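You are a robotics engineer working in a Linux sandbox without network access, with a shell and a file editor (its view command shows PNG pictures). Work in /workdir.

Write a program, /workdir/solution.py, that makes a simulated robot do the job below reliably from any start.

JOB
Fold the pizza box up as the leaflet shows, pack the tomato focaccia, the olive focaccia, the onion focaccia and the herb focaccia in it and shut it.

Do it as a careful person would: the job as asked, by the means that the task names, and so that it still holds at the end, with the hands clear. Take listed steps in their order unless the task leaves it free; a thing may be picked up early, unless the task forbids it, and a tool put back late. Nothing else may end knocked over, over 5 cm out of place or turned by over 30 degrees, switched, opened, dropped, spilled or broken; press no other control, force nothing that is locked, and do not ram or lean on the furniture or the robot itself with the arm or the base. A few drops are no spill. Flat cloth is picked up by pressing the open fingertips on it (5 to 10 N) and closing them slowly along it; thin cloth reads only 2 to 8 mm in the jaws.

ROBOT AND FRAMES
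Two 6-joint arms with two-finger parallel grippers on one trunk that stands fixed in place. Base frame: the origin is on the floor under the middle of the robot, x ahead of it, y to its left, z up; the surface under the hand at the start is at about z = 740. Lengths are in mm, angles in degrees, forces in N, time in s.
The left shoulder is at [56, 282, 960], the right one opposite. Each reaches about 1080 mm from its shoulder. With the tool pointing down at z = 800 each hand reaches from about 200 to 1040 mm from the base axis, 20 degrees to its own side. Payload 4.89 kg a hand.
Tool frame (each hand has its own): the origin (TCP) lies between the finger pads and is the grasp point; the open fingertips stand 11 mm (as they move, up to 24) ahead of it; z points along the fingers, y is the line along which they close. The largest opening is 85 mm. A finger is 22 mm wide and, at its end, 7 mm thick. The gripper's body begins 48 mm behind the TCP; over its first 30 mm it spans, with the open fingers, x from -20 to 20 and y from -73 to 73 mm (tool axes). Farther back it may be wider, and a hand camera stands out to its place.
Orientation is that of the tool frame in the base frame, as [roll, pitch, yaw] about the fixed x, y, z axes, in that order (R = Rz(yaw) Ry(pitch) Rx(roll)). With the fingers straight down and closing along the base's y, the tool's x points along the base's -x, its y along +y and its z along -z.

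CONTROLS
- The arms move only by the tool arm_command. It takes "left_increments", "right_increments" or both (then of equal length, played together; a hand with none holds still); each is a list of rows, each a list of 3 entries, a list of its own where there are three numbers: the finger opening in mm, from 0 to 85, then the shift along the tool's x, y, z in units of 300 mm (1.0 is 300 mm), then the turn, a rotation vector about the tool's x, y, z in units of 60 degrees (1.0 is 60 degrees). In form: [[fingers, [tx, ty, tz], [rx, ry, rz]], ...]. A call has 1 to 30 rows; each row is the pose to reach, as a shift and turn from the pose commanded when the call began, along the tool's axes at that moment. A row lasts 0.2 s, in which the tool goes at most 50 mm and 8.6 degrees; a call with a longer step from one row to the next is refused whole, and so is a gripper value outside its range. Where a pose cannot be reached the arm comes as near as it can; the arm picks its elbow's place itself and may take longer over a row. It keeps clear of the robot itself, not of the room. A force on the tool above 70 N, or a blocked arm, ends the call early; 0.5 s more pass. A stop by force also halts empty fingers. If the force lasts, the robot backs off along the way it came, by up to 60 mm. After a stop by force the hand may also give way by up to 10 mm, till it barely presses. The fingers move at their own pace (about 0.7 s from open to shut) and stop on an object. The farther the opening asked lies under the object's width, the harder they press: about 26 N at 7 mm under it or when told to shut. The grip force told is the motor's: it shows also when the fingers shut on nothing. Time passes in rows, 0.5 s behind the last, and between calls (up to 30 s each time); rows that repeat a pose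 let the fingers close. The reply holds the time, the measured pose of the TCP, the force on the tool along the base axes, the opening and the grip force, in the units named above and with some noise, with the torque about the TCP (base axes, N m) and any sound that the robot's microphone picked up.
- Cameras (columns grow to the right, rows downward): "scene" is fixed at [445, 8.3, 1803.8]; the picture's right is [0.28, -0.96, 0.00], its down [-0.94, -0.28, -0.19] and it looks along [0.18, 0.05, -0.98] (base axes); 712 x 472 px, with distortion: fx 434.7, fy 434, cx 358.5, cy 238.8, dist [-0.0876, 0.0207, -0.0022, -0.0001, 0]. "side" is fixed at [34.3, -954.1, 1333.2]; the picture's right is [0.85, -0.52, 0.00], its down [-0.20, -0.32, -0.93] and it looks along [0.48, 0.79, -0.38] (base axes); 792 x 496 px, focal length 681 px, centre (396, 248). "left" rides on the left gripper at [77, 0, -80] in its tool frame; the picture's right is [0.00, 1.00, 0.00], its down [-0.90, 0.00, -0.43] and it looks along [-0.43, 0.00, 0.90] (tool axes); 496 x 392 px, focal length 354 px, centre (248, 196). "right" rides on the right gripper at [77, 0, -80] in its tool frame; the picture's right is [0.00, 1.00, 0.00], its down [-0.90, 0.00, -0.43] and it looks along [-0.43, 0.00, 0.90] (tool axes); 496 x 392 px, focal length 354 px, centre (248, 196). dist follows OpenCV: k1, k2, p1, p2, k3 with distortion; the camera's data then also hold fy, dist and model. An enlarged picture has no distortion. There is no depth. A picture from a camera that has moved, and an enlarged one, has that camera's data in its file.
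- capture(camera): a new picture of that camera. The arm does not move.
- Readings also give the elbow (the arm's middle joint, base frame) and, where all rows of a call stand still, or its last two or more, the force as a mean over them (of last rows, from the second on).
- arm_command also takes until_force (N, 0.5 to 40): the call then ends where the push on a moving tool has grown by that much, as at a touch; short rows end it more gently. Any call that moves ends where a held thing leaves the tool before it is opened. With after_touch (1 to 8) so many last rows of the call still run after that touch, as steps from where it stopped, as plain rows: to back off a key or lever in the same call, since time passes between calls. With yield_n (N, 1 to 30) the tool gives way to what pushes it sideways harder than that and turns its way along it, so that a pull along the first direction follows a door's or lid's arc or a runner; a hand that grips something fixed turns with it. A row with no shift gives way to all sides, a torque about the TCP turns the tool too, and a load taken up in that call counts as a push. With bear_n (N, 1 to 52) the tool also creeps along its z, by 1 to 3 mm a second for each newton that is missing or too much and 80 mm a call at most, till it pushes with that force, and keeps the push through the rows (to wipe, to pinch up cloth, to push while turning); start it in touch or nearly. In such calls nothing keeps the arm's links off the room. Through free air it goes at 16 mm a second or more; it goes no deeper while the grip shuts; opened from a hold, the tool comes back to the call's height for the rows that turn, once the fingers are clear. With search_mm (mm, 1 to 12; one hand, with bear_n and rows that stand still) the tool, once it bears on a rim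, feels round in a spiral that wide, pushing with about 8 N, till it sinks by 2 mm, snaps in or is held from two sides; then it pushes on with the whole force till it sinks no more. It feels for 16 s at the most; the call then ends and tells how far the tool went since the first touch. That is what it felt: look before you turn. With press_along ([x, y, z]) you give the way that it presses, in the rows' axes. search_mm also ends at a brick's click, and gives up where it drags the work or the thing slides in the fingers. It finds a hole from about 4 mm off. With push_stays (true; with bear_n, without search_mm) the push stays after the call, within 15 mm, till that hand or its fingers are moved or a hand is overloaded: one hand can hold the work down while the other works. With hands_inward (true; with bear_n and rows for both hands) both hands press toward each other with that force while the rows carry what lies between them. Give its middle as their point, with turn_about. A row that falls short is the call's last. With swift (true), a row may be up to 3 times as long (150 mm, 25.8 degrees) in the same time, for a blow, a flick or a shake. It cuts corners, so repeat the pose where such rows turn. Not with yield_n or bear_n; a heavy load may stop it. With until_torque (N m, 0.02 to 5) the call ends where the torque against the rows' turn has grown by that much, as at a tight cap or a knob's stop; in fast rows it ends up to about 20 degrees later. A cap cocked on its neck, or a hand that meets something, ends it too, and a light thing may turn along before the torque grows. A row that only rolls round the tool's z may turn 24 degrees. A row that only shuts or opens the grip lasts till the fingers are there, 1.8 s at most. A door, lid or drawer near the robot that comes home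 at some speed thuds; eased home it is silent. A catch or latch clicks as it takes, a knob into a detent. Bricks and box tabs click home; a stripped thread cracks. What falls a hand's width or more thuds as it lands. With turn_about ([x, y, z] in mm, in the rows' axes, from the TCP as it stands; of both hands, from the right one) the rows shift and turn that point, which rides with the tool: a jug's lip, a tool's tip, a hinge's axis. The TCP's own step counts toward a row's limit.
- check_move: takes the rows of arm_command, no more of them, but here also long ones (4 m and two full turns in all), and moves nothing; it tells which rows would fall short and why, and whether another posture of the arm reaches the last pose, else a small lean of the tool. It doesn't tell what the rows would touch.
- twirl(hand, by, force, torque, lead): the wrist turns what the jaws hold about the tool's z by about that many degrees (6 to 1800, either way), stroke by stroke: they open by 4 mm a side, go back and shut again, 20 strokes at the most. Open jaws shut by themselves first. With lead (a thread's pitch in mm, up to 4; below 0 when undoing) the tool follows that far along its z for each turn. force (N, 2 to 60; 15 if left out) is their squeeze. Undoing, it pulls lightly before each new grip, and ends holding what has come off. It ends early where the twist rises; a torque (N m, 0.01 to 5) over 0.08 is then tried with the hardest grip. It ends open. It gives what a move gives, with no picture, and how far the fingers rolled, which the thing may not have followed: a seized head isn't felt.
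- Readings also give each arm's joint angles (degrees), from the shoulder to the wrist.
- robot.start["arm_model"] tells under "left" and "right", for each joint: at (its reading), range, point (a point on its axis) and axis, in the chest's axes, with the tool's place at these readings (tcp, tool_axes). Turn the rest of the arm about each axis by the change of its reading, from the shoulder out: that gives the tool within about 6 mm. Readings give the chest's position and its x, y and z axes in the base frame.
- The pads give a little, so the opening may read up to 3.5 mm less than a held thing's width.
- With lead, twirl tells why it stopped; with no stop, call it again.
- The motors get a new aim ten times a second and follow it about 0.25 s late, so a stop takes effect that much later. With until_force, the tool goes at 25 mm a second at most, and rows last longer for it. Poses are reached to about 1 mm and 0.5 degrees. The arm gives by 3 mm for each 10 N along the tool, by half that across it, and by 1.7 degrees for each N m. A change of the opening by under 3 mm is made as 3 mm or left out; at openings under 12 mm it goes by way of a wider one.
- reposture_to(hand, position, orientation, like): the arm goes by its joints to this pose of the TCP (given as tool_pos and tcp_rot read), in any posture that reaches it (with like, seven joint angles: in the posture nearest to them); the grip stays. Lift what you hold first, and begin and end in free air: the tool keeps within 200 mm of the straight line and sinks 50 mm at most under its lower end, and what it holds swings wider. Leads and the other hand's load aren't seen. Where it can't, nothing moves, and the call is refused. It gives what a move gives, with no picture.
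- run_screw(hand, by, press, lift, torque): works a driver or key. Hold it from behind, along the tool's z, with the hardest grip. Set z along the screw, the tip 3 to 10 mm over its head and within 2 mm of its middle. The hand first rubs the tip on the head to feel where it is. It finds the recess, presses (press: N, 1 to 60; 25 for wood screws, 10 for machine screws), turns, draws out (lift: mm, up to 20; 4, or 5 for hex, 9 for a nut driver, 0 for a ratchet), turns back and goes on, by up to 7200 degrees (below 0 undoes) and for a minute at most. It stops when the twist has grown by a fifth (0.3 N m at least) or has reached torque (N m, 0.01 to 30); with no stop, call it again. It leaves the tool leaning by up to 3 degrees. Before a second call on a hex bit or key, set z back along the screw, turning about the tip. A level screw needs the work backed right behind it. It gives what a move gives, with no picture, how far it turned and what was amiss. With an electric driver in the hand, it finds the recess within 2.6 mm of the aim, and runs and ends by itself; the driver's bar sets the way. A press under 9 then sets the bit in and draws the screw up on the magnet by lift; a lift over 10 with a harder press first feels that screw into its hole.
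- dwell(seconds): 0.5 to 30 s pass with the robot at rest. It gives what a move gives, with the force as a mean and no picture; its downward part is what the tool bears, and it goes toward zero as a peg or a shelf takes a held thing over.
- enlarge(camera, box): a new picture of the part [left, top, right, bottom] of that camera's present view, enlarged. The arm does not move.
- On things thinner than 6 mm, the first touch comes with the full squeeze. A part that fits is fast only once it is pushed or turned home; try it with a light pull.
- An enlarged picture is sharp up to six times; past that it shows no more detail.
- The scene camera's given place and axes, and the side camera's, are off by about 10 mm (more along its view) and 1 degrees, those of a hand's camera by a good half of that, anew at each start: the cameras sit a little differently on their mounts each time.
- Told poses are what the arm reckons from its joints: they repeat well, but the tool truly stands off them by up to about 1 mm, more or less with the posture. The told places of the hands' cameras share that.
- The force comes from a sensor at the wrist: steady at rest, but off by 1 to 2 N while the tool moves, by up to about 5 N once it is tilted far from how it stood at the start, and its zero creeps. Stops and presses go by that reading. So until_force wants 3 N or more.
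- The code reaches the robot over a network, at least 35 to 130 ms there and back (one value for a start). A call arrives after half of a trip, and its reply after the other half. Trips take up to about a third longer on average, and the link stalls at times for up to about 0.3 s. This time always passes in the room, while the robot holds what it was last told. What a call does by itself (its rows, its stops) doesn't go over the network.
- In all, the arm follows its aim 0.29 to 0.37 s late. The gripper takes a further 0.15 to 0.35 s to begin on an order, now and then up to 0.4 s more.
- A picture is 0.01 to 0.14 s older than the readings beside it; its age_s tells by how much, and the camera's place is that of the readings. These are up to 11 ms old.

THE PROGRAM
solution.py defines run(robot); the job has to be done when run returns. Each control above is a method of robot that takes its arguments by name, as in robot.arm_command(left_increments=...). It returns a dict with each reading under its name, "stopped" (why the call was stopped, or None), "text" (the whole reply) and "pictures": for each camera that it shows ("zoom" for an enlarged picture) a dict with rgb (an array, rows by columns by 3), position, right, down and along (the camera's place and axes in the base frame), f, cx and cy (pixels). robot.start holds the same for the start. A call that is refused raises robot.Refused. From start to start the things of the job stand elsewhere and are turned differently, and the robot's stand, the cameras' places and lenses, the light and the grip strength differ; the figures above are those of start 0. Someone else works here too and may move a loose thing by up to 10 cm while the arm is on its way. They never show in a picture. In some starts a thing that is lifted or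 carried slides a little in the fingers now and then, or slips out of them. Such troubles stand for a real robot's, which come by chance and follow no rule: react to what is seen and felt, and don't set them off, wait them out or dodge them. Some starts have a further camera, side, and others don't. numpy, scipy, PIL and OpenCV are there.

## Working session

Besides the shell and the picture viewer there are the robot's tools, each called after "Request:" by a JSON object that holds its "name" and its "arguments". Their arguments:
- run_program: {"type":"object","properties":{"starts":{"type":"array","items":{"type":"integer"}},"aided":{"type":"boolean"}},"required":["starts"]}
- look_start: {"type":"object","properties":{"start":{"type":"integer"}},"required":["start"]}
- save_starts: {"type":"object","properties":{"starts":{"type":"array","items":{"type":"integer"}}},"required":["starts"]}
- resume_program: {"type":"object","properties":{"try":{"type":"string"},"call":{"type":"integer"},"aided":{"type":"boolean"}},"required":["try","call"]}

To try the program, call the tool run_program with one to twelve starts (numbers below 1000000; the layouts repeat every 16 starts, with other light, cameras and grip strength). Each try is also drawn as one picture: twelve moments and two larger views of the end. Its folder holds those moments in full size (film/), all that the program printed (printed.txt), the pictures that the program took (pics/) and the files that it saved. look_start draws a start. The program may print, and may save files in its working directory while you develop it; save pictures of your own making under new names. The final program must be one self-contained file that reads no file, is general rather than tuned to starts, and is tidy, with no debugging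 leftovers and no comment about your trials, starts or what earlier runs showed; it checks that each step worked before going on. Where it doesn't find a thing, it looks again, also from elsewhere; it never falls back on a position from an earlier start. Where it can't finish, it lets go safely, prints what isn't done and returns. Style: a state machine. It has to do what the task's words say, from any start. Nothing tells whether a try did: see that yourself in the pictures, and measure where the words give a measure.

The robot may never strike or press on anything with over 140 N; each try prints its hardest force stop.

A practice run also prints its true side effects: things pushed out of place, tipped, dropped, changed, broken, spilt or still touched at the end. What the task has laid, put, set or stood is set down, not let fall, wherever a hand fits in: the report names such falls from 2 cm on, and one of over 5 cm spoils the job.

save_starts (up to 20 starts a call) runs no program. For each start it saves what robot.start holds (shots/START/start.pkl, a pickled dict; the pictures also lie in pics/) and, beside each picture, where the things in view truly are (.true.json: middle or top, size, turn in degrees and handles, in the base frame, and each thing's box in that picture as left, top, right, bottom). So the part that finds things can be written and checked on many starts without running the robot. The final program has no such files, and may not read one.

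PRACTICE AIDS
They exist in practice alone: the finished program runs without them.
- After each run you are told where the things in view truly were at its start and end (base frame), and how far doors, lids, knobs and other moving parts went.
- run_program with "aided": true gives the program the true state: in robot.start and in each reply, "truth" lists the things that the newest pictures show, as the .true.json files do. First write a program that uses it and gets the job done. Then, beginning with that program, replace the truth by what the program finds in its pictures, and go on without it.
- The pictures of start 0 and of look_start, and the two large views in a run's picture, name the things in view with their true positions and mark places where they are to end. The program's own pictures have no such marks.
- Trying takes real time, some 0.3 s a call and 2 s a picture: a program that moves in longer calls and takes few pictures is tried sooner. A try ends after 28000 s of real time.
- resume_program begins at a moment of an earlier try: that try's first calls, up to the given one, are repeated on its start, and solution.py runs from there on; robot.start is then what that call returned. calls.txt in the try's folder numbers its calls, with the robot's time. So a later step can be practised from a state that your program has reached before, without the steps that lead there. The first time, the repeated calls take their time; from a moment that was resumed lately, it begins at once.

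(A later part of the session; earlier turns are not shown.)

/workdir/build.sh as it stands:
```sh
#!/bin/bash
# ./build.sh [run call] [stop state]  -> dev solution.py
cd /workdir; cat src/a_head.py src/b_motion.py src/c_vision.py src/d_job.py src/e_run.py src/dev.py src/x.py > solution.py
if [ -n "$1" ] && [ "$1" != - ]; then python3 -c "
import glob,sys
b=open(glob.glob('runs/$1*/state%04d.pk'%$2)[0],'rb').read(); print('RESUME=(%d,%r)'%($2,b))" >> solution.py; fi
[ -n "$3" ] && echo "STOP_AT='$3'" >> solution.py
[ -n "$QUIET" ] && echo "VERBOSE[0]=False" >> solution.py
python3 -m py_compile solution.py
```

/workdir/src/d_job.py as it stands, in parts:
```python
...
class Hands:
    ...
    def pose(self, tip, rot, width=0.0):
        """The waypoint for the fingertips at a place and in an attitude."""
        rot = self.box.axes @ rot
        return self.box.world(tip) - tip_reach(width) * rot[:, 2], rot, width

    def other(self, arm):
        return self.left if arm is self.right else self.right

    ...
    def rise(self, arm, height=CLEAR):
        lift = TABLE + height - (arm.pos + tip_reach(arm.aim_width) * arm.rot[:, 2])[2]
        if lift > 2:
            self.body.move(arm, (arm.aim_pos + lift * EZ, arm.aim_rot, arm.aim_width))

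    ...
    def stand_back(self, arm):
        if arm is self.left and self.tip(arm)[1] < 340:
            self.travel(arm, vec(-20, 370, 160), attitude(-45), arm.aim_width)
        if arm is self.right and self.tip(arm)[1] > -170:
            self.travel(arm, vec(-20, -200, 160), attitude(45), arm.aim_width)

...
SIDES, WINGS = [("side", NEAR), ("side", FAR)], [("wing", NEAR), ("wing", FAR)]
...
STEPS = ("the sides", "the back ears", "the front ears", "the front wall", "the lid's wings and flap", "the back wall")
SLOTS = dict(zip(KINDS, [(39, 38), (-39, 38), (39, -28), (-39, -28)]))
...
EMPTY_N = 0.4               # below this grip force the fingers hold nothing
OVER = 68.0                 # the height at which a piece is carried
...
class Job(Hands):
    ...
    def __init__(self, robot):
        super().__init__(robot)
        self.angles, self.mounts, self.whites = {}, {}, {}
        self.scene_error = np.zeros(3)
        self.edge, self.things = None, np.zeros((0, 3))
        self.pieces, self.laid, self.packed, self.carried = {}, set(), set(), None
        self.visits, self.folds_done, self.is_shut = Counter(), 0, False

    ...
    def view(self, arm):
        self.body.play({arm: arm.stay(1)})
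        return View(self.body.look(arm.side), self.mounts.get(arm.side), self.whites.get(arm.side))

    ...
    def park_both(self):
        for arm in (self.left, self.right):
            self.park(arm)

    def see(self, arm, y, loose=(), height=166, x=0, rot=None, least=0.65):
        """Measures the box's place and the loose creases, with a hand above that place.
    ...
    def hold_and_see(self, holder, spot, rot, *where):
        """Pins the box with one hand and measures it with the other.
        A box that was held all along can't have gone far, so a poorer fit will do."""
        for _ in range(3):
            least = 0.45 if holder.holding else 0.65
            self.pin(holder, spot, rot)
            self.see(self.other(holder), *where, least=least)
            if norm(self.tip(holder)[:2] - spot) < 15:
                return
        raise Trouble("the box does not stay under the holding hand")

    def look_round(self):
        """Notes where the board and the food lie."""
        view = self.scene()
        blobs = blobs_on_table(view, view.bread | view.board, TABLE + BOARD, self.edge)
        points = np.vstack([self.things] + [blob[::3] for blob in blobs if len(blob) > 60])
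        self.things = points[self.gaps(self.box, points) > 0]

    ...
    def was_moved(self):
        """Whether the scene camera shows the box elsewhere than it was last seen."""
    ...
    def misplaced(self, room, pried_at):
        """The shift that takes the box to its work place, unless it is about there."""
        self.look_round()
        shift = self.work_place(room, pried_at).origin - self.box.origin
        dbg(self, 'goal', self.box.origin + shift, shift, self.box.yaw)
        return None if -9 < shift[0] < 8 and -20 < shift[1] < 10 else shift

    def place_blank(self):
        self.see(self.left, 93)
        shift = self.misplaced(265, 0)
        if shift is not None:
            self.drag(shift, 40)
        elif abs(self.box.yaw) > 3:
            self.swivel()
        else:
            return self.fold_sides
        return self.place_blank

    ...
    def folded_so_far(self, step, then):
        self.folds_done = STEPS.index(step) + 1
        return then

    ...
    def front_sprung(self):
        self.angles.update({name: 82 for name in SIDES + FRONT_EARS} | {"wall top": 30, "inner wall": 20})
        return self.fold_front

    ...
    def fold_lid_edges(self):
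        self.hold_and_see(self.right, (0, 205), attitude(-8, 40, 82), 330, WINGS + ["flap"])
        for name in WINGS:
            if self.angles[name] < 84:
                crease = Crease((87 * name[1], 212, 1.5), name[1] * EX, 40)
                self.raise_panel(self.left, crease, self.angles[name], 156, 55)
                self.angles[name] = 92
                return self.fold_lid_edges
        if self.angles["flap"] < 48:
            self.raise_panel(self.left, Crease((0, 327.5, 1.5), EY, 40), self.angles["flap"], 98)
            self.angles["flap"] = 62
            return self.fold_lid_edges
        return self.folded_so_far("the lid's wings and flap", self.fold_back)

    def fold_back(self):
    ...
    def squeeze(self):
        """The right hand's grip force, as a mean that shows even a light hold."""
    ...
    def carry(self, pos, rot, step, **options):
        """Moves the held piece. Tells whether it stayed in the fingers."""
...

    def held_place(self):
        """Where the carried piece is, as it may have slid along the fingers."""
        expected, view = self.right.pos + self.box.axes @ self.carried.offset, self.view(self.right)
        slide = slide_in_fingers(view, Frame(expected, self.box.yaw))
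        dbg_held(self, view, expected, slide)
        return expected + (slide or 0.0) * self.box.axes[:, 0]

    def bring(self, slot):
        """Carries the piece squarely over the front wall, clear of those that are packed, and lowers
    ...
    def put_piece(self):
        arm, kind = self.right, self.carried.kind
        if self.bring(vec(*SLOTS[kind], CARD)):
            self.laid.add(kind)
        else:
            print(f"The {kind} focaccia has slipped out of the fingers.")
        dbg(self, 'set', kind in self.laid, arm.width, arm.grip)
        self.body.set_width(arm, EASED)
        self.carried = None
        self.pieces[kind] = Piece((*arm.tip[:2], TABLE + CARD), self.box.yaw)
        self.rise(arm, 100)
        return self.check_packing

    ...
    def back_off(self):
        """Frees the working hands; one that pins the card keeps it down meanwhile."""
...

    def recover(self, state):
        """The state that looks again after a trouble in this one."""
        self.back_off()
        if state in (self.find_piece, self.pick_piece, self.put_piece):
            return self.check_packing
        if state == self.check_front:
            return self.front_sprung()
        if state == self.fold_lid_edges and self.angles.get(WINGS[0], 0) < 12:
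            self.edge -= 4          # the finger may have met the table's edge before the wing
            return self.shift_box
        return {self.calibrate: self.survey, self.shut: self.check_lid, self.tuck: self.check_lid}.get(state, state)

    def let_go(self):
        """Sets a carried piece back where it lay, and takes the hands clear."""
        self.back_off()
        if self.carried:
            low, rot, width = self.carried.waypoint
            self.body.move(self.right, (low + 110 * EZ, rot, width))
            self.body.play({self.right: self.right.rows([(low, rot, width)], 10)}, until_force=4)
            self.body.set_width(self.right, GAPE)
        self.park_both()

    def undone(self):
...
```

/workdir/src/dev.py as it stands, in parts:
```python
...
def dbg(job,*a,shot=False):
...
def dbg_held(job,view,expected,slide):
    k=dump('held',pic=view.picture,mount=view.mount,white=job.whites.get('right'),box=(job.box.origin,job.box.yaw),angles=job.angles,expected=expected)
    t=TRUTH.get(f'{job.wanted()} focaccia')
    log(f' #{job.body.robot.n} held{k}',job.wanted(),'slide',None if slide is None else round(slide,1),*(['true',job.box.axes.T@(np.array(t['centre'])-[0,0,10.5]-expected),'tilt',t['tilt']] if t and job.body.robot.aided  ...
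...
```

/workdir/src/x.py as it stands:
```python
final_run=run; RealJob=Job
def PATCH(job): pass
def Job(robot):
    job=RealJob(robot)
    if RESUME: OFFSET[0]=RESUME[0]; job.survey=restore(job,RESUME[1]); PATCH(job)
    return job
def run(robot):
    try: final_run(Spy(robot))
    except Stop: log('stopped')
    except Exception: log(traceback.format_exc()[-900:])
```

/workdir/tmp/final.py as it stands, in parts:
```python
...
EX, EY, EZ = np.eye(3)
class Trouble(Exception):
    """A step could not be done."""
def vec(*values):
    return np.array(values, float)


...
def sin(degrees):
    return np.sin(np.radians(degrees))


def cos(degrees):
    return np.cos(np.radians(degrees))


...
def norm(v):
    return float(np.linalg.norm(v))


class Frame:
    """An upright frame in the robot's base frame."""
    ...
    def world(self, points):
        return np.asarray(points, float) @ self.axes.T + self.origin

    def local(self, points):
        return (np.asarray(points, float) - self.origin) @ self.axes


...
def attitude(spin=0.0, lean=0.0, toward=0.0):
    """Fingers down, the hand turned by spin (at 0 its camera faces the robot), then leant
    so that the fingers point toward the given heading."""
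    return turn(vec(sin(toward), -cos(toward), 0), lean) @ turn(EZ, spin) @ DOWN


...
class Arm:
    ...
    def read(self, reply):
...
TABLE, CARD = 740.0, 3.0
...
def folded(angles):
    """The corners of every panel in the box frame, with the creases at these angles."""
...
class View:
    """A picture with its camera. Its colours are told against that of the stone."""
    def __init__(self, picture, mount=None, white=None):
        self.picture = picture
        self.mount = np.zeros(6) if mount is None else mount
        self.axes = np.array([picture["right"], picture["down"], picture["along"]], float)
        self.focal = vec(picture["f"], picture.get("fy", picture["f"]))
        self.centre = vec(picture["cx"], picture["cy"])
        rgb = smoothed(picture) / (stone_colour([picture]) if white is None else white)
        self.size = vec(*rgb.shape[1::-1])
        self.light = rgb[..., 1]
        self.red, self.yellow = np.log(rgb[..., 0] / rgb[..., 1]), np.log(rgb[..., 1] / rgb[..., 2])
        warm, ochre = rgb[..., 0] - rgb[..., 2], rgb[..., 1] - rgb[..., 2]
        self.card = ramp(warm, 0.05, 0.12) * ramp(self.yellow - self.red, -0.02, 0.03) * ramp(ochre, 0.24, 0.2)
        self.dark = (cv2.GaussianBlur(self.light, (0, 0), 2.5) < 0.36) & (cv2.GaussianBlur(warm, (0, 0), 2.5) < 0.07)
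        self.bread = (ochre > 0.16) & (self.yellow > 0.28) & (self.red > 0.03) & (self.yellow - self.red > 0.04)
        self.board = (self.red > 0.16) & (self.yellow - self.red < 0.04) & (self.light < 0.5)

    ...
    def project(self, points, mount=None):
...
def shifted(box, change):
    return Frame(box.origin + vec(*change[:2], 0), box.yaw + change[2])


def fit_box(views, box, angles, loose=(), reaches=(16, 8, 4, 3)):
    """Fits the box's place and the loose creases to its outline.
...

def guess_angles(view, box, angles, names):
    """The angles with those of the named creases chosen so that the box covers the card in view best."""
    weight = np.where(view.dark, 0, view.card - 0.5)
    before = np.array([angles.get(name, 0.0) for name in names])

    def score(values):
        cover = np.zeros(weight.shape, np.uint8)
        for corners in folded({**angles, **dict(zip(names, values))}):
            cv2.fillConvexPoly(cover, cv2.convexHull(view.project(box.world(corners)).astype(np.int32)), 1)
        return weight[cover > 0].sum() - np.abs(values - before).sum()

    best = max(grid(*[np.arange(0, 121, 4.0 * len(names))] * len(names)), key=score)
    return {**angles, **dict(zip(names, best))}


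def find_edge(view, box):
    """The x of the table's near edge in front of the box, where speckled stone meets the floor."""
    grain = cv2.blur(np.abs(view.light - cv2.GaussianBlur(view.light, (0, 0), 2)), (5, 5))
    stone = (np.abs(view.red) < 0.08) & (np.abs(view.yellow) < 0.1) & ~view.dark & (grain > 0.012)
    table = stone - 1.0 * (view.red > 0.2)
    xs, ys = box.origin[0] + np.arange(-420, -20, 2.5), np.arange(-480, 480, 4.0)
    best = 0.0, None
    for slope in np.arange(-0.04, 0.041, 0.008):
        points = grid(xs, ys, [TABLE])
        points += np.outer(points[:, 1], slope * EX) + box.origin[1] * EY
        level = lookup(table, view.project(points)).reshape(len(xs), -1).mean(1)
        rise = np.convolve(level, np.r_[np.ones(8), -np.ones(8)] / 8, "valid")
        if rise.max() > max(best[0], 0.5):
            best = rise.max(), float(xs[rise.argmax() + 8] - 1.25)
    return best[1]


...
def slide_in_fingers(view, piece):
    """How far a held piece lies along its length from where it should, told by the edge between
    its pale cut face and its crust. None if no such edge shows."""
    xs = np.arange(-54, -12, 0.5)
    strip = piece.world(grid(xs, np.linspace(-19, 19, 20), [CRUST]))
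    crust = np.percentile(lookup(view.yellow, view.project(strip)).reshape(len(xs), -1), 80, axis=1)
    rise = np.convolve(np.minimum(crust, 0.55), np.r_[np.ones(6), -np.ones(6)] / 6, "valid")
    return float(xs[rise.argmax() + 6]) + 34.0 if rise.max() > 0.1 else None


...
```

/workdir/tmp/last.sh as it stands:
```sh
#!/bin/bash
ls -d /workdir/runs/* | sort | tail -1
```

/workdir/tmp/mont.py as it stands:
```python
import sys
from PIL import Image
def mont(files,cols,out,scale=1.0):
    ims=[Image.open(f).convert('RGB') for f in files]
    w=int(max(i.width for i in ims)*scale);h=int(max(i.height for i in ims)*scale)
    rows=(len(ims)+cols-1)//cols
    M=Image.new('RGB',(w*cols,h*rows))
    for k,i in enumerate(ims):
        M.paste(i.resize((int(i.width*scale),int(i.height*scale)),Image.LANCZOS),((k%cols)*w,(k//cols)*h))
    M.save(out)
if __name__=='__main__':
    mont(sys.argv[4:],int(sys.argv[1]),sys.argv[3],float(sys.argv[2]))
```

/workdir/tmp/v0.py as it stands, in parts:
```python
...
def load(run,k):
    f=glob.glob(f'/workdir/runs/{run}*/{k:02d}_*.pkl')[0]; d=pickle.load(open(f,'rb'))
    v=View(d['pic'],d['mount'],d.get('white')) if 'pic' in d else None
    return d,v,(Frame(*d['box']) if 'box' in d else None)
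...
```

View /workdir/tmp/m.png

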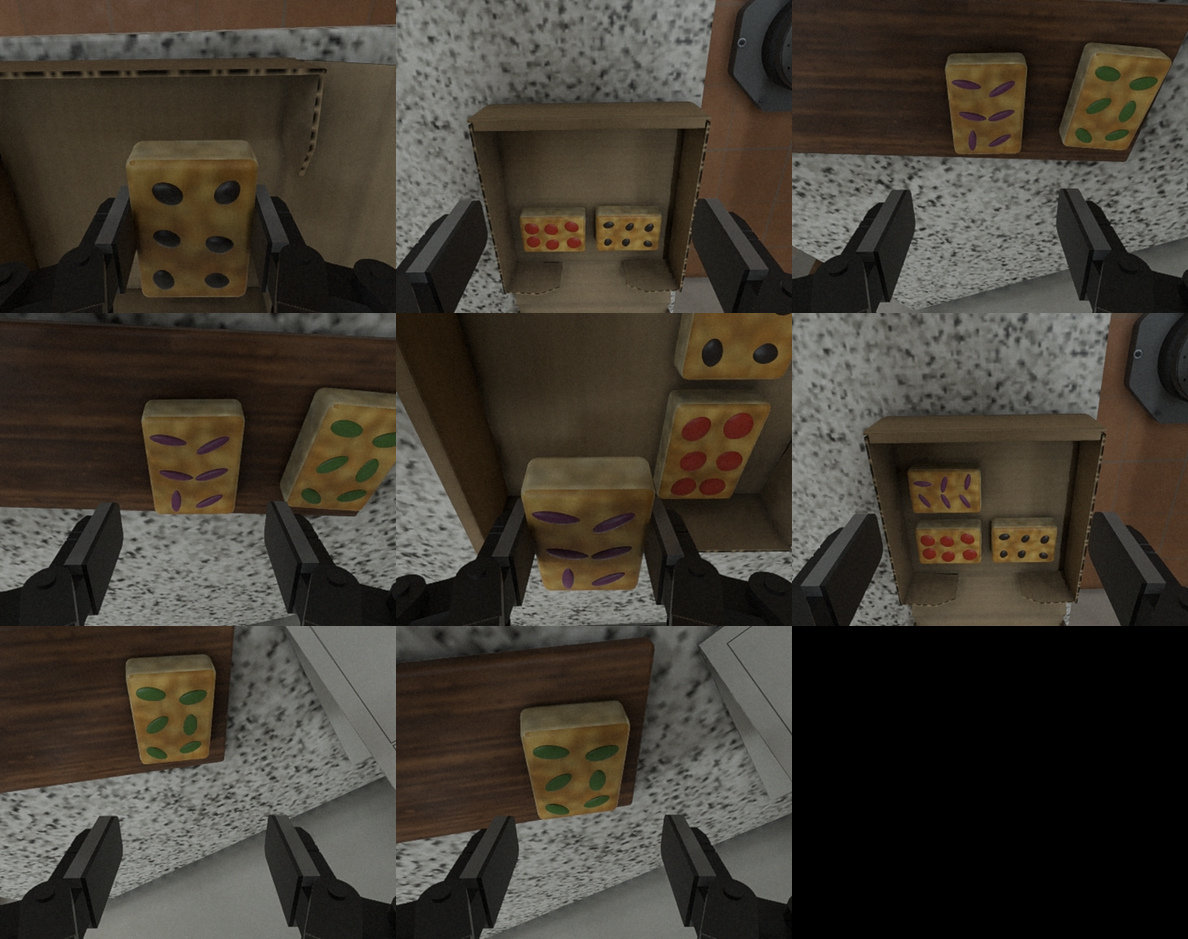

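```bash
cd /workdir/runs/080_start4885/pics; python3 ../../../tmp/mont.py 3 0.7 /workdir/tmp/m.png 460_right.png 466_right.png 476_right.png 486_right.png 494_right.png 523_right.png; sed -n 403,418p ../calls.txt | tr '\n' ';'
```

```text
403 781.1 s dwell;404 782.7 s arm_command;405 786.5 s arm_command;406 788.7 s arm_command;407 789.8 s dwell;408 791.0 s dwell;409 792.1 s dwell;410 793.2 s dwell;411 794.3 s dwell;412 795.4 s dwell;413 796.4 s arm_command;414 796.5 s capture;415 797.4 s arm_command;416 798.9 s arm_command;417 800.1 s arm_command;418 803.5 s arm_command;
```

View /workdir/tmp/m.png

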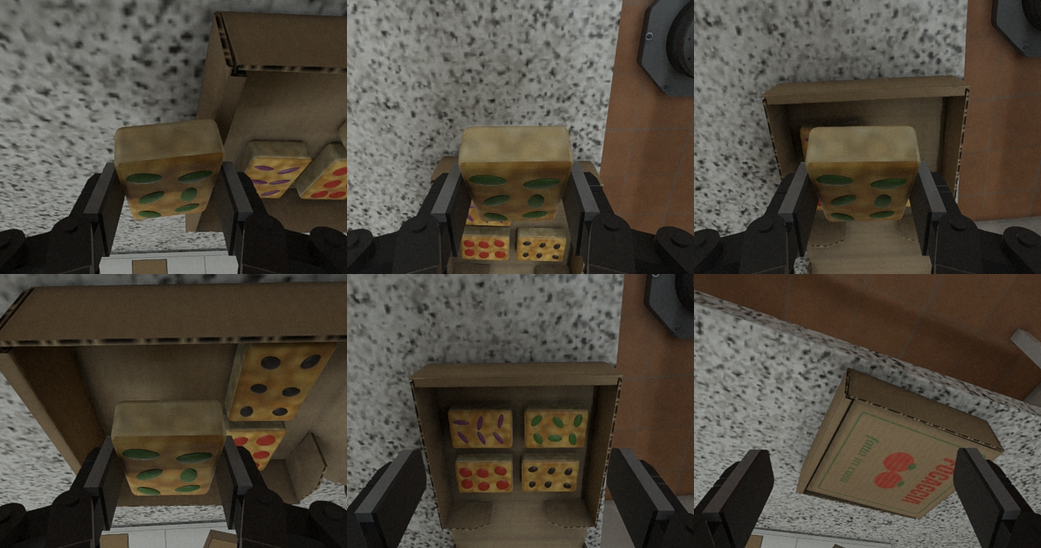

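```bash
cd /workdir; cat tmp/jumps.py; python3 tmp/jumps.py 2>&1 | tail -30 | cut -c1-220; cat tmp/v0.py; ls runs/0[5678]*/*held.pkl | wc -l
```

```text
import sys,glob,pickle,json,re
import numpy as np
for d in sorted(sum([glob.glob(f'/workdir/runs/{p}*') for p in sys.argv[1:]],[])):
    st=int(d.split('start')[-1]); T0={}
    for f in glob.glob(f'/workdir/shots/{st%16}/pics/*.true.json'):
        for t in json.load(open(f))['things']: T0[t['name']]=t
    last={n:np.array(t['centre'],float) for n,t in T0.items() if 'centre' in t and ('focaccia' in n or n=='pizza box' or 'leaflet' in n)}
    out=[]
    for f in sorted(glob.glob(d+'/*.pkl'),key=lambda f:int(f.split('/')[-1].split('_')[0])):
        T=pickle.load(open(f,'rb'))['truth']; k=f.split('/')[-1][:-4]
        for n in last:
            if n in T:
                c=np.array(T[n]['centre'],float)
                if np.linalg.norm(c-last[n])>8 and not ('focaccia' in n and n!='focaccia board' and (c[2]>770 or last[n][2]>770)): out.append(f"{k}:{n.split()[0]}{(c-last[n]).round().astype(int).tolist()}")
                last[n]=c
    print(d.split('/')[-1],{tuple(t['size']) for n,t in T.items() if n.endswith(' focaccia')},*out)
import sys,json,glob,pickle,time
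for f in('a_head','b_motion','c_vision'): exec(open(f'/workdir/src/{f}.py').read())
from PIL import Image
np.set_printoptions(precision=1,suppress=True,linewidth=200)
def truth(i):
    T={}
    for f in glob.glob(f'/workdir/shots/{i}/pics/*.true.json'):
        for t in json.load(open(f))['things']: T[t['name']]=t
    return T
def draw(view,box,angles,reach=3,s=2):
    im=cv2.resize(view.picture['rgb'],None,fx=s,fy=s,interpolation=cv2.INTER_CUBIC).copy()
    for c in folded(angles):
        h=cv2.convexHull((view.project(box.world(c))*s*16-8).astype(np.int32)); cv2.polylines(im,[h],True,(0,0,255),1,cv2.LINE_AA,4)
    o=Outline(view,box,angles,reach)
    for p,m in zip(o.found,o.misses(box,angles)): cv2.circle(im,tuple((p*s*16-8).astype(int)),24,(0,255,0) if abs(m)<1 else (255,0,0),-1,cv2.LINE_AA,4)
    return im
def load(run,k):
    f=glob.glob(f'/workdir/runs/{run}*/{k:02d}_*.pkl')[0]; d=pickle.load(open(f,'rb'))
    v=View(d['pic'],d['mount'],d.get('white')) if 'pic' in d else None
    return d,v,(Frame(*d['box']) if 'box' in d else None)
LONG={('side',-1):'left side',('side',1):'right side',('back ear',-1):'left back ear',('back ear',1):'right back ear',('front ear',-1):'left front ear',('front ear',1):'right front ear',('wing',-1):'left lid wing',('wing',1):'right lid wing','flap':'lid flap'}
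def tangles(d): return {n:d['truth']['pizza box '+LONG.get(n,n)]['now'] for n in PANELS if 'pizza box '+str(LONG.get(n,n)) in d['truth']}
def tbox(d): b=d['truth']['pizza box']; return Frame((*b['centre'][:2],740),b['yaw'])
def grey(a,s=2): return cv2.resize(np.repeat((np.clip(a,0,1)*255).astype(np.uint8)[...,None],3,2),None,fx=s,fy=s)
160
```

```bash
cd /workdir; python3 tmp/jumps.py 062 074 2>&1 | tail -30 | cut -c1-220; echo; grep -h -E "see[0-9]+ " runs/080*/log.txt runs/074*/log.txt runs/062*/log.txt runs/055*/log.txt runs/054*/log.txt | python3 -c "
import sys,re
n=0
for l in sys.stdin:
    m=re.search(r'moved \[\s*(\S+)\s+(\S+?)\s*\]',l); n+=1
    x,y=float(m[1]),float(m[2])
    if x*x+y*y>20**2: print(l[:110].rstrip())
print(n)" | head -40
```

```text
062_start1600 {(68.0, 48.0, 21.0)} 02_see:pizza[-34, -34, 1]
062_start1617 {(68.0, 48.0, 21.0)} 02_see:pizza[-32, 32, 1] 17_see:pizza[-14, 5, 0]
062_start1635 {(68.0, 48.0, 21.0)} 02_see:pizza[-59, -41, 1] 27_held:tomato[1, 370, -7]
062_start1652 {(68.0, 48.0, 21.0)} 02_see:pizza[-25, -20, 1] 13_see:pizza[2, 9, 0] 18_see:pizza[0, -103, 0] 19_see:pizza[-6, -20, 0]
062_start1669 {(68.0, 48.0, 21.0)} 02_see:pizza[-97, 36, 1] 03_see:pizza[-6, 11, 0]
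062_start1686 {(68.0, 48.0, 21.0)} 02_see:pizza[-36, -26, 1]
062_start1703 {(68.0, 48.0, 21.0)} 02_see:pizza[-75, -59, 1]
062_start1722 {(68.0, 48.0, 21.0)} 02_see:pizza[-100, -118, 1] 04_see:pizza[-10, -21, 0]
062_start1741 {(68.0, 48.0, 21.0)} 02_see:pizza[-65, 0, 1] 16_see:pizza[-2, -65, 0]
062_start1752 {(68.0, 48.0, 21.0)} 02_see:pizza[-51, 77, 1] 03_see:pizza[-2, 13, 0]
074_start3202 {(68.0, 48.0, 21.0)} 02_see:pizza[-97, -16, 1] 03_see:pizza[-2, 12, 0] 18_see:pizza[-9, -37, 0]
074_start3225 {(68.0, 48.0, 21.0)} 02_see:pizza[-94, -93, 1] 14_see:pizza[3, 8, 0]
074_start3243 {(68.0, 48.0, 21.0)} 02_see:pizza[-74, 31, 1] 03_see:pizza[-6, 8, 0] 21_see:pizza[-8, -21, 0]
074_start3260 {(68.0, 48.0, 21.0)} 02_see:pizza[-57, -35, 1] 17_see:pizza[-15, -7, 0]
074_start3278 {(68.0, 48.0, 21.0)} 02_see:pizza[-86, -28, 1] 04_see:pizza[-11, -3, 1] 19_see:pizza[2, -65, 0]
074_start3295 {(68.0, 48.0, 21.0)} 02_see:pizza[-86, -8, 1] 17_see:pizza[3, 8, 0]
074_start3296 {(68.0, 48.0, 21.0)} 02_see:pizza[-37, -30, 1] 17_see:pizza[-10, -9, 0]
074_start3315 {(68.0, 48.0, 21.0)} 02_see:pizza[-57, -50, 1] 18_see:pizza[-13, -6, 0]
074_start3334 {(68.0, 48.0, 21.0)} 02_see:pizza[-35, -26, 1] 18_see:pizza[-11, -2, 0]
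074_start3351 {(68.0, 48.0, 21.0)} 02_see:pizza[-71, -60, 1] 17_see:pizza[-16, -13, 0]
074_start3365 {(68.0, 48.0, 21.0)} 02_see:pizza[-96, 39, 1] 15_see:pizza[3, 8, 0]
074_start3386 {(68.0, 48.0, 21.0)} 02_see:pizza[-106, -121, 1] 03_see:pizza[-8, -18, 0] 18_see:pizza[-9, -3, 0]

 #197 see17 260 0.88 moved [ 6.8 19.4] 1.4 |
 #420 see44 6 0.04 moved [17.8 80.9] -8.9 |
 #423 see45 71 0.45 moved [ 9.9 45.5] 0.0 |
 #32 see2 203 0.94 moved [ 6.6 19.2] 0.9 |
 #32 see2 202 0.91 moved [13.3 21.6] 1.1 |
 #166 see16 22 0.12 moved [ -7.5 -57.6] 1.2 err [ -7.1 -56.7] 2.5 FW=13(0) |
 #177 see18 45 0.18 moved [  7.7 -55.4] 1.6 err [  9.2 -53.7] 2.8 FW=95(0) |
 #191 see21 20 0.1 moved [ -2.7 -51.1] -1.6 err [ -1.2 -49.3] -0.4 FW=8(0) |
 #202 see23 44 0.18 moved [  8.  -54.5] 1.4 err [  9.5 -52.8] 2.6 FW=94(0) |
 #216 see26 21 0.11 moved [ -7.2 -57.4] 0.4 err [ -6.8 -55.4] 1.6 FW=13(0) |
 #227 see28 47 0.19 moved [  8.2 -55. ] 1.4 err [  8.7 -54.3] 2.7 FW=86(0) |
 #241 see31 21 0.11 moved [ -7.7 -57.4] 0.5 err [ -7.3 -56.5] 1.7 FW=13(0) |
 #252 see33 42 0.18 moved [  8.5 -53.8] 1.1 err [  8.9 -53.1] 2.3 FW=94(0) |
 #266 see36 41 0.19 moved [  4.6 -59.6] -4.7 err [  4.9 -58.8] -3.5 FW=12(0) |
 #277 see38 44 0.18 moved [  8.9 -54.1] 1.1 err [  9.4 -53.4] 2.4 FW=102(0) |
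 #291 see41 42 0.19 moved [  5.  -59.1] -4.8 err [  4.4 -58.4] -2.6 FW=15(0) |
 #302 see43 48 0.19 moved [  9.  -54.6] 0.8 err [  8.4 -54.9] 3.1 FW=81(0) |
 #316 see46 64 0.17 moved [  8.3 -30.2] -2.1 err [  8.  -30.5] 0.1 FW=30(0) |
 #327 see48 49 0.19 moved [  9.2 -54.9] 0.7 err [  8.7 -55.2] 2.9 FW=80(0) |
 #341 see51 43 0.2 moved [  4.7 -58.2] -4.9 err [  4.1 -58.4] -2.7 FW=14(0) |
 #352 see53 47 0.19 moved [  9.6 -57.3] 0.7 err [  9.  -57.6] 2.9 FW=84(0) |
 #366 see56 41 0.19 moved [  5.2 -58.7] -5.2 err [  3.6 -59. ] -2.9 FW=15(0) |
 #377 see58 45 0.22 moved [  6.2 -57.1] -4.7 err [  5.6 -57.4] -2.4 FW=21(0) |
 #391 see61 44 0.2 moved [  5.4 -58.8] -5.4 err [  3.8 -59. ] -3.2 FW=14(0) |
 #402 see63 42 0.2 moved [  9.3 -53.9] 0.3 err [  8.8 -55.2] 2.6 FW=10(0) |
 #197 see19 46 0.24 moved [  6.8 -41.9] -1.5 err [  9.3 -39.4] -0.8 FW=30(0) |
 #208 see21 50 0.2 moved [  4.8 -50.8] -1.3 err [  9.2 -47.3] -0.6 FW=86(0) |
 #222 see24 25 0.12 moved [   1.2 -149.9] -2.3 err [   4.  -146.3] -0.6 FW=19(0) |
 #233 see26 61 0.29 moved [  5.2 -40.3] -1.5 err [  8.6 -36.8] 0.2 FW=31(0) |
 #247 see29 48 0.25 moved [  6.2 -42.2] -1.7 err [  8.7 -38.7] -0.0 FW=30(0) |
 #258 see31 61 0.29 moved [  5.5 -39.2] -1.6 err [  9.  -35.7] 0.1 FW=31(0) |
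 #272 see34 52 0.27 moved [  6.3 -40.4] -1.8 err [  8.7 -36.9] -0.1 FW=31(0) |
 #283 see36 61 0.25 moved [  6.2 -37.2] -1.6 err [  8.7 -33.7] 0.1 FW=33(0) |
 #297 see39 45 0.24 moved [  5.5 -56.9] -3.4 err [  6.8 -54.4] -1.8 FW=32(0) |
 #308 see41 60 0.29 moved [  6.4 -38.8] -1.9 err [  8.9 -36.3] -0.2 FW=32(0) |
 #322 see44 43 0.17 moved [  7.4 -23.7] -1.7 err [  9.  -21.2] -0.0 FW=22(0) |
 #333 see46 54 0.23 moved [  6.  -54.2] -2.1 err [  7.4 -51.7] -0.4 FW=60(0) |
 #347 see49 48 0.26 moved [  8.  -38.3] -2.4 err [  8.5 -35.8] -0.7 FW=29(0) |
 #358 see51 63 0.26 moved [  7.2 -32.1] -1.9 err [  8.7 -29.6] -0.2 FW=30(0) |
 #372 see54 48 0.25 moved [  7.6 -40.6] -2.5 err [  8.1 -38.1] -0.8 FW=30(0) |
```

```bash
cd /workdir; cat > tmp/heldfit.py <<'EOF'
exec(open('/workdir/tmp/v0.py').read())
def mismatch(view,box,angles):
    cover=np.zeros(view.card.shape,np.uint8)
    for corners in folded(angles):
        cv2.fillConvexPoly(cover,cv2.convexHull(view.project(box.world(corners)).astype(np.int32)),1)
    stone=(np.abs(view.red)<0.08)&(np.abs(view.yellow)<0.1)&~view.dark
    return stone[cover>0].mean(), ((view.card>0.5)&~view.dark&(cover==0)).mean()
fs=sorted(glob.glob('/workdir/runs/080*/*held.pkl')+glob.glob('/workdir/runs/074*/*held.pkl'))
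rng=np.random.default_rng(0); R=[]
for f in fs:
    d=pickle.load(open(f,'rb')); v=View(d['pic'],d['mount'],d.get('white')); b=Frame(*d['box']); A=d['angles']
    b2,_,c,s=fit_box([v],b,A)
    row=[c,s,*b.local(b2.origin)[:2],b2.yaw-b.yaw,*mismatch(v,b,A)]
    R.append(row)
    if s<0.6 or norm(b2.origin-b.origin)>3: print(f[14:],np.round(row,2).tolist())
R=np.array(R); np.set_printoptions(precision=2); print(len(R)); print(np.percentile(R,[0,5,50,95,100],axis=0))
EOF
python3 tmp/heldfit.py 2>&1 | tail -50
```

```text
074_start3202/30_held.pkl [38.0, 0.42, -0.59, 0.07, 0.46, 0.02, 0.01]
074_start3202/35_held.pkl [117.0, 0.94, -0.63, -7.21, 0.03, 0.02, 0.0]
074_start3243/33_held.pkl [64.0, 0.56, 0.57, -3.15, 0.6, 0.01, 0.01]
074_start3243/38_held.pkl [121.0, 0.96, 0.2, -8.43, 0.12, 0.02, 0.0]
074_start3260/28_held.pkl [57.0, 0.51, -1.52, -2.24, 0.74, 0.01, 0.02]
074_start3260/33_held.pkl [106.0, 0.88, -0.16, -4.47, 0.1, 0.0, 0.0]
074_start3278/32_held.pkl [54.0, 0.46, -0.53, -4.51, 0.8, 0.01, 0.02]
074_start3278/37_held.pkl [118.0, 0.94, 0.88, -6.88, 0.1, 0.02, 0.0]
074_start3296/29_held.pkl [52.0, 0.55, -0.78, -0.88, 0.34, 0.01, 0.01]
074_start3296/34_held.pkl [119.0, 0.99, -0.08, -5.29, 0.08, 0.01, 0.0]
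074_start3315/29_held.pkl [58.0, 0.58, 0.39, 2.86, -0.2, 0.01, 0.01]
074_start3315/39_held.pkl [118.0, 0.99, 1.13, -7.49, 0.16, 0.03, 0.0]
074_start3334/29_held.pkl [50.0, 0.48, -2.17, -3.43, 0.68, 0.02, 0.01]
074_start3334/34_held.pkl [118.0, 0.94, -0.99, -6.41, 0.19, 0.02, 0.01]
074_start3351/28_held.pkl [49.0, 0.48, -1.14, -0.16, -0.03, 0.01, 0.01]
074_start3351/33_held.pkl [114.0, 0.92, -0.0, -6.41, 0.15, 0.02, 0.0]
074_start3386/31_held.pkl [55.0, 0.47, -1.24, 1.48, 0.22, 0.02, 0.01]
074_start3386/36_held.pkl [118.0, 0.98, -0.35, -5.4, 0.12, 0.02, 0.0]
080_start4800/30_held.pkl [55.0, 0.5, -1.58, 1.0, 0.33, 0.02, 0.02]
080_start4800/35_held.pkl [118.0, 0.95, -0.68, -3.56, 0.09, 0.02, 0.0]
080_start4817/28_held.pkl [43.0, 0.48, 0.86, 0.81, 0.72, 0.02, 0.02]
080_start4817/33_held.pkl [117.0, 0.93, 1.31, -3.91, 0.11, 0.03, 0.01]
080_start4834/29_held.pkl [52.0, 0.51, -0.66, -1.24, 0.5, 0.01, 0.02]
080_start4834/34_held.pkl [117.0, 0.94, 0.18, -5.56, 0.18, 0.01, 0.0]
080_start4851/31_held.pkl [56.0, 0.53, 0.56, 2.54, -0.14, 0.01, 0.02]
080_start4851/36_held.pkl [120.0, 1.0, 0.37, -9.71, 0.24, 0.02, 0.0]
080_start4868/30_held.pkl [60.0, 0.49, -1.76, -2.02, 0.52, 0.02, 0.01]
080_start4868/35_held.pkl [120.0, 0.99, -0.41, -5.13, 0.02, 0.02, 0.0]
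080_start4885/28_held.pkl [35.0, 0.5, 0.86, -2.51, 1.47, 0.01, 0.01]
080_start4885/33_held.pkl [114.0, 0.94, -0.14, -9.36, 0.19, 0.01, 0.0]
080_start4885/43_held.pkl [56.0, 0.29, 1.44, 23.12, -2.84, 0.41, 0.01]
080_start4902/30_held.pkl [36.0, 0.47, -0.65, 2.06, 0.6, 0.02, 0.01]
080_start4902/35_held.pkl [116.0, 0.94, -0.6, -3.98, 0.28, 0.02, 0.01]
080_start4902/40_held.pkl [94.0, 0.79, 9.28, 1.42, 0.13, 0.03, 0.02]
080_start4919/29_held.pkl [60.0, 0.54, -0.48, -1.71, 0.76, 0.02, 0.02]
080_start4919/34_held.pkl [108.0, 0.89, -0.35, -5.02, 0.28, 0.01, 0.0]
080_start4936/30_held.pkl [49.0, 0.46, -1.02, -1.68, 0.29, 0.02, 0.01]
080_start4936/35_held.pkl [111.0, 0.94, -0.22, -6.86, 0.11, 0.01, 0.0]
080_start4953/32_held.pkl [50.0, 0.51, -0.29, 0.2, 0.15, 0.02, 0.01]
080_start4953/37_held.pkl [114.0, 0.93, 0.61, -7.28, 0.14, 0.02, 0.0]
080_start4970/33_held.pkl [61.0, 0.5, -2.08, -3.35, 0.48, 0.02, 0.02]
080_start4970/38_held.pkl [118.0, 0.98, -0.57, -7.71, 0.13, 0.01, 0.0]
080_start4987/29_held.pkl [55.0, 0.5, -0.45, -2.56, 0.74, 0.01, 0.01]
85
[[ 35.     0.29  -2.17  -9.71  -2.84   0.     0.  ]
 [ 49.     0.47  -1.53  -7.45  -0.09   0.01   0.  ]
 [118.     0.87  -0.35  -1.41   0.12   0.02   0.01]
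 [168.6    0.99   1.1    2.02   0.73   0.03   0.03]
 [218.     1.     9.28  23.12   1.47   0.41   0.03]]
```

```bash
cd /workdir; cat > tmp/heldfit.py <<'EOF'
exec(open('/workdir/tmp/v0.py').read())
def mismatch(view,box,angles):
    cover=np.zeros(view.card.shape,np.uint8)
    for corners in folded(angles):
        cv2.fillConvexPoly(cover,cv2.convexHull(view.project(box.world(corners)).astype(np.int32)),1)
    stone=(np.abs(view.red)<0.08)&(np.abs(view.yellow)<0.1)
    return np.mean(~view.dark&np.where(cover>0,stone,view.card>0.5))
fs=sorted(glob.glob('/workdir/runs/080*/*held.pkl')+glob.glob('/workdir/runs/074*/*held.pkl')+glob.glob('/workdir/runs/062*/*held.pkl')+glob.glob('/workdir/runs/055*/*held.pkl'))
R=[]
for f in fs:
    d=pickle.load(open(f,'rb')); v=View(d['pic'],d['mount'],d.get('white')); b=Frame(*d['box']); A=d['angles']
    m=mismatch(v,b,A)
    if m>0.03: print(f[14:],round(m,3))
    if m>0.1: continue
    R.append([m]+[mismatch(v,shifted(b,(r*cos(a),r*sin(a),0)),A) for r in(20,40,80) for a in(0,90,180,270)])
R=np.array(R); np.set_printoptions(precision=3); print(len(R)); print(np.percentile(R,[0,25,50,95,100],axis=0)); print((R>0.045).mean(0))
EOF
python3 tmp/heldfit.py 2>&1 | tail -30
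```

```text
062_start1741/27_held.pkl 0.034
062_start1741/39_held.pkl 0.044
074_start3243/43_held.pkl 0.035
074_start3278/32_held.pkl 0.032
074_start3278/42_held.pkl 0.043
074_start3296/39_held.pkl 0.032
074_start3334/29_held.pkl 0.031
074_start3334/39_held.pkl 0.039
074_start3351/38_held.pkl 0.031
080_start4800/30_held.pkl 0.036
080_start4800/40_held.pkl 0.039
080_start4817/39_held.pkl 0.044
080_start4834/39_held.pkl 0.035
080_start4851/41_held.pkl 0.037
080_start4868/40_held.pkl 0.041
080_start4885/43_held.pkl 0.304
080_start4902/40_held.pkl 0.035
080_start4919/29_held.pkl 0.031
080_start4936/40_held.pkl 0.044
080_start4953/42_held.pkl 0.039
080_start4970/33_held.pkl 0.03
080_start4970/43_held.pkl 0.034
080_start4987/39_held.pkl 0.031
150
[[0.004 0.014 0.009 0.046 0.013 0.025 0.027 0.071 0.023 0.146 0.139 0.108 0.042]
 [0.016 0.038 0.028 0.068 0.025 0.05  0.052 0.116 0.036 0.247 0.175 0.206 0.056]
 [0.021 0.052 0.046 0.079 0.045 0.077 0.07  0.126 0.064 0.291 0.21  0.229 0.077]
 [0.04  0.132 0.13  0.145 0.108 0.234 0.206 0.185 0.151 0.399 0.368 0.307 0.156]
 [0.045 0.179 0.149 0.158 0.12  0.296 0.236 0.222 0.178 0.446 0.399 0.317 0.184]]
[0.    0.667 0.513 1.    0.507 0.88  0.84  1.    0.64  1.    1.    1.    0.953]
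```

```bash
cd /workdir; python3 - <<'EOF'
def sub(s,old,new):
    assert s.count(old)==1,(s.count(old),old)
    return s.replace(old,new)
p='src/c_vision.py'; s=open(p).read()
s=sub(s,'''        self.bread = (ochre''','''        self.neutral = (np.abs(self.red) < 0.08) & (np.abs(self.yellow) < 0.1) & ~self.dark
        self.bread = (ochre''')
s=sub(s,'''def guess_angles(view, box, angles, names):''','''def silhouette(view, box, angles):
    cover = np.zeros(view.card.shape, np.uint8)
    for corners in folded(angles):
        cv2.fillConvexPoly(cover, cv2.convexHull(view.project(box.world(corners)).astype(np.int32)), 1)
    return cover > 0


def disagreement(view, box, angles):
    """The share of a view that shows stone where the box should be, or card where it should not."""
    return np.where(silhouette(view, box, angles), view.neutral, (view.card > 0.5) & ~view.dark).mean()


def guess_angles(view, box, angles, names):''')
s=sub(s,'''        cover = np.zeros(weight.shape, np.uint8)
        for corners in folded({**angles, **dict(zip(names, values))}):
            cv2.fillConvexPoly(cover, cv2.convexHull(view.project(box.world(corners)).astype(np.int32)), 1)
        return weight[cover > 0].sum() - np.abs(values - before).sum()
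''','''        cover = silhouette(view, box, {**angles, **dict(zip(names, values))})
        return weight[cover].sum() - np.abs(values - before).sum()
''')
s=sub(s,'''    stone = (np.abs(view.red) < 0.08) & (np.abs(view.yellow) < 0.1) & ~view.dark & (grain > 0.012)
    table = stone - 1.0 * (view.red > 0.2)
''','''    table = (view.neutral & (grain > 0.012)) - 1.0 * (view.red > 0.2)
''')
open(p,'w').write(s)

p='src/d_job.py'; s=open(p).read()
a=s.index('    def held_place(self):'); b=s.index('        dbg(self, \'set\'')
s=s[:a]+'''    def bring(self, slot, rot):
        """Carries the piece squarely over the front wall, clear of those that are packed, to above
        its slot. Tells whether it stayed in the fingers."""
        arm, tip = self.right, self.tip(self.right)
        legs = [(arm.aim_pos + (OVER - tip[2]) * EZ, arm.aim_rot, 15)]
        for y, step in [(-140, 30)] * bool(tip[1] < -100) + [(slot[1], 20)]:
            legs.append((*self.pose(vec(slot[0], y, OVER), rot, arm.aim_width)[:2], step))
        return all(self.carry(*leg) for leg in legs) and self.squeeze() > EMPTY_N

    def lower(self, slot, rot, view):
        """Sets the piece down, allowing for how the view shows it to have slid along the fingers.
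        Tells whether it stayed in them."""
        arm, axes = self.right, self.box.axes
        expected = arm.pos + axes @ self.carried.offset
        slide = slide_in_fingers(view, Frame(expected, self.box.yaw))
        dbg_held(self, view, expected, slide)
        off = axes @ ((slot - self.box.local(expected) - slide * EX) * vec(1, 0, 1))
        goal = arm.aim_pos + off
        return self.carry(goal - off[2] * EZ, axes @ rot, 10) and self.carry(goal, axes @ rot, 10, until_force=4)

    def put_piece(self):
        arm, kind = self.right, self.carried.kind
        slot, rot = vec(*SLOTS[kind], CARD), attitude(0, self.carried.lean, 0)
        held = self.bring(slot, rot)
        if held:
            view = self.view(arm)
            dbg(self, 'disagrees', 100 * disagreement(view, self.box, self.angles))
            if kind not in self.doubted and disagreement(view, self.box, self.angles) > 0.06:
                self.doubted.add(kind)
                return self.check_packing
            held = self.lower(slot, rot, view)
        if held:
            self.laid.add(kind)
        else:
            print(f"The {kind} focaccia has slipped out of the fingers.")
'''+s[b:]
s=sub(s,'''        self.edge, self.things = None, np.zeros((0, 3))
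        self.pieces, self.laid, self.packed, self.carried = {}, set(), set(), None
''','''        self.edge, self.things, self.placed_at = None, np.zeros((0, 3)), None
        self.pieces, self.carried = {}, None
        self.doubted, self.laid, self.packed = set(), set(), set()
''')
s=sub(s,'''            self.see(self.other(holder), *where, least=least)
            if norm(''','''            self.see(self.other(holder), *where, least=least)
            if self.strayed():
                raise Trouble("the box has left its work place")
            if norm(''')
s=sub(s,'''    def look_round(self):''','''    def strayed(self):
        return self.placed_at is not None and norm(self.box.origin - self.placed_at) > 35

    def look_round(self):''')
s=sub(s,'''        dbg(self, 'goal', self.box.origin + shift, shift, self.box.yaw)
''','''        dbg(self, 'goal', self.box.origin + shift, shift, self.box.yaw)
        self.placed_at = self.box.origin
''')
s=sub(s,'''    def place_blank(self):
''','''    def place_blank(self):
        self.stand_back(self.right)
''')
s=sub(s,'''        return self.folded_so_far("the lid's wings and flap", self.fold_back)
''','''        self.placed_at = None       # what follows can be done anywhere
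        return self.folded_so_far("the lid's wings and flap", self.fold_back)
''')
a=s.index('    def recover(self, state):'); b=s.index('    def let_go(self):')
s=s[:a]+'''    def recover(self, state):
        """The state that looks again after a trouble in this one."""
        self.back_off()
        if state in (self.survey, self.calibrate):
            return self.survey
        if state in (self.check_packing, self.find_piece, self.pick_piece, self.put_piece):
            return self.check_packing
        if state in (self.shut, self.tuck, self.check_lid):
            return self.check_lid
        if state == self.check_front:
            state = self.front_sprung()
        if not (self.left.holding or self.right.holding):
            self.park_both()
            self.was_moved()
        if state == self.fold_lid_edges and not self.strayed() and self.angles.get(WINGS[0], 0) < 12:
            self.edge -= 4          # the finger may have met the table's edge before the wing
            return self.shift_box
        if self.strayed():
            return self.shift_box if "the front wall" in STEPS[:self.folds_done] else self.place_blank
        return state

'''+s[b:]
open(p,'w').write(s)
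p='src/c_vision.py'; s=open(p).read()
s=sub(s,"its pale cut face and its crust. None if no such edge shows.","its pale cut face and its crust; 0 if no such edge shows.")
s=sub(s,"if rise.max() > 0.1 else None","if rise.max() > 0.1 else 0.0")
open(p,'w').write(s)
EOF
python3 mkfinal.py tmp/final.py; cp src/x_main.py src/x.py; ./build.sh 080_start4885 403 shut
```

```text
unused defs set()
unused attrs set()
unused names set()
longest line 120 lines 1514
```

Request:
{"name": "resume_program", "arguments": {"try": "080_start4885", "call": 403, "aided": true}}

```text
start 4885: the program ran to its end; ended at 845 s after 49 calls; force stops 0; side effects: none; picture: runs/081_start4885/film.png
truly, at the start (base frame, mm): pizza box middle [792.0, 42.0, 741.0], turned -5.0 degrees; tomato focaccia middle [918.0, -383.0, 760.0], turned -30.0 degrees; pizza box inside top [793.0, 43.0, 743.0], turned -5.0 degrees; olive focaccia middle [954.0, -312.0, 760.0], turned -36.0 degrees; onion focaccia middle [1004.0, -249.0, 760.0], turned -30.0 degrees; herb focaccia middle [1040.0, -177.0, 760.0], turned -36.0 degrees; pizza box left side middle [677.0, 52.0, 741.0], turned to 0.0 degrees (shut 90.0, open 0.0); pizza box left back ear middle [688.0, 172.0, 741.0], turned to 0.0 degrees (shut 90.0, open 0.0); pizza box left front ear middle [667.0, -70.0, 741.0], turned to -0.0 degrees (shut 90.0, open 0.0); pizza box left lid wing middle [708.0, 290.0, 741.0], turned to 0.0 degrees (shut 90.0, open 0.0); pizza box back wall middle [803.0, 162.0, 741.0], turned to -0.0 degrees (shut 90.0, open 0.0); pizza box front wall middle [782.0, -79.0, 741.0], turned to -0.0 degrees (shut 90.0, open 0.0); pizza box wall top middle [780.0, -106.0, 741.0], turned to -0.0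 degrees (shut 90.0, open 0.0); pizza box inner wall middle [777.0, -133.0, 741.0], turned to 0.0 degrees (shut 90.0, open 0.0); pizza box lid middle [813.0, 277.0, 741.0], turned to 0.0 degrees (shut 90.0, open 0.0); pizza box right side middle [908.0, 32.0, 741.0], turned to 0.0 degrees (shut 90.0, open 0.0)
truly, at the end (base frame, mm): pizza box middle [693.0, 179.0, 741.0], turned -4.0 degrees; tomato focaccia middle [737.0, 213.0, 753.0], turned -5.0 degrees; pizza box inside top [693.0, 181.0, 743.0], turned -4.0 degrees; olive focaccia middle [658.0, 220.0, 753.0], turned -5.0 degrees; onion focaccia middle [730.0, 147.0, 753.0], turned -5.0 degrees; herb focaccia middle [652.0, 154.0, 753.0], turned -5.0 degrees; pizza box wall top middle [686.0, 86.0, 790.0], turned to 86.4 degrees (shut 90.0, open 0.0); pizza box inner wall middle [686.0, 89.0, 766.0], turned to 92.7 degrees (shut 90.0, open 0.0); pizza box front wall middle [685.0, 82.0, 766.0], turned to 89.4 degrees (shut 90.0, open 0.0); pizza box left front ear middle [623.0, 91.0, 766.0], turned to 89.6 degrees (shut 90.0, open 0.0); pizza box right front ear middle [748.0, 81.0, 766.0], turned to 89.6 degrees (shut 90.0, open 0.0); pizza box left side middle [601.0, 186.0, 766.0], turned to 89.0 degrees (shut 90.0, open 0.0); pizza box right side middle [784.0, 172.0, 766.0], turned to 89.0 degrees (shut 90.0, open 0.0); pizza box left back ear middle [635.0, 278.0, 766.0], turned to 87.8 degrees (shut 90.0, open 0.0); pizza box right back ear middle [765.0, 269.0, 766.0], turned to 85.6 degrees (shut 90.0, open 0.0); pizza box back wall middle [702.0, 295.0, 755.0], turned to 35.2 degrees (shut 90.0, open 0.0)
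truly, parts that move: pizza box left side turns from 90 (shut) to 0 (open) degrees: 0 at the start, 0 to 138.5 on the way, 89 at the end; pizza box left back ear turns from 90 (shut) to 0 (open) degrees: 0 at the start, -8.3 to 148.3 on the way, 87.8 at the end; pizza box left front ear turns from 90 (shut) to 0 (open) degrees: -0 at the start, -8.4 to 143.9 on the way, 89.6 at the end; pizza box left lid wing turns from 90 (shut) to 0 (open) degrees: 0 at the start, 0 to 155.5 on the way, 89.3 at the end; pizza box back wall turns from 90 (shut) to 0 (open) degrees: -0 at the start, -0.2 to 89.3 on the way, 35.2 at the end; pizza box front wall turns from 90 (shut) to 0 (open) degrees: -0 at the start, -0 to 92.7 on the way, 89.4 at the end; pizza box wall top turns from 90 (shut) to 0 (open) degrees: -0 at the start, -0 to 86.5 on the way, 86.4 at the end; pizza box inner wall turns from 90 (shut) to 0 (open) degrees: 0 at the start, 0 to 120.2 on the way, 92.7 at the end
```

```bash
cd /workdir; cat $(tmp/last.sh)/log.txt | cut -c1-260
```

```text
== put_piece @403 t=781
 #9 feel 2.2 | FL=59 fW=93 nW=89 fF=90 BW=35 fB=86 nB=88 WT=86 nF=90 FW=89 IW=93 nS=89 fS=89 | R [-38.7 -27.7  68.6] F [ 0.  -0.5 -0.5]
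 #12 disagrees 31.8 |  | R [-38.7 -27.7  68.6] F [ 0.  -0.6 -0.2]
== check_packing @416 t=796
 #17 see0 5 0.03 moved [ 6.1 -4. ] -24.8 err [ -2.2 -93.9] -21.9 | 
 #20 see1 63 0.42 moved [33.3 45.5] 4.7 err [ 26.  -44.9] 7.6 | 
 #24 moved? 0.6 0.2 [ 12. 100.   0.] |  |
 #28 see2 123 0.83 moved [ -4.2 -10.5] 1.4 err [-1.4  0.2] -0.7 | 
 #28 pcs3
== put_piece @431 t=818
 #36 feel 2.0 |  | R [-39.  -28.5  67.8] F [0.5 0.2 0.9]
 #39 disagrees 1.7 |  | R [-39.  -28.5  67.7] F [0.2 0.5 1.3]
 #40 held4 tomato slide 4.5 true [ 83.1  62.8 -53.2] tilt 0
 #42 set True 45.5 2.2 |  | R [-41.6 -27.9  16.2] F [ 0.7 -0.6  2.8]
== check_packing @448 t=839
 #49 see5 172 0.88 moved [ 0.2 -0.3] 0.0 err [-1.3 -0.1] -0.7 | 
 #49 pcs6 onion [729.2 147.8 741.5] 175 err [-0.8  0.8 -1. ] 0 tilt 0 ; herb [650.7 154.9 741.5] 175 err [-1.3  0.9 -1. ] 0 tilt 0 ; tomato [735.6 213.9 741.5] 175 err [-1.4  0.9 -1. ] 0 tilt 0 ; olive [656.6 219.9 741.5] 174 err [-1.4 -0.1 -1. ] -1 tilt 0 ;
== shut @452 t=844
stopped
```

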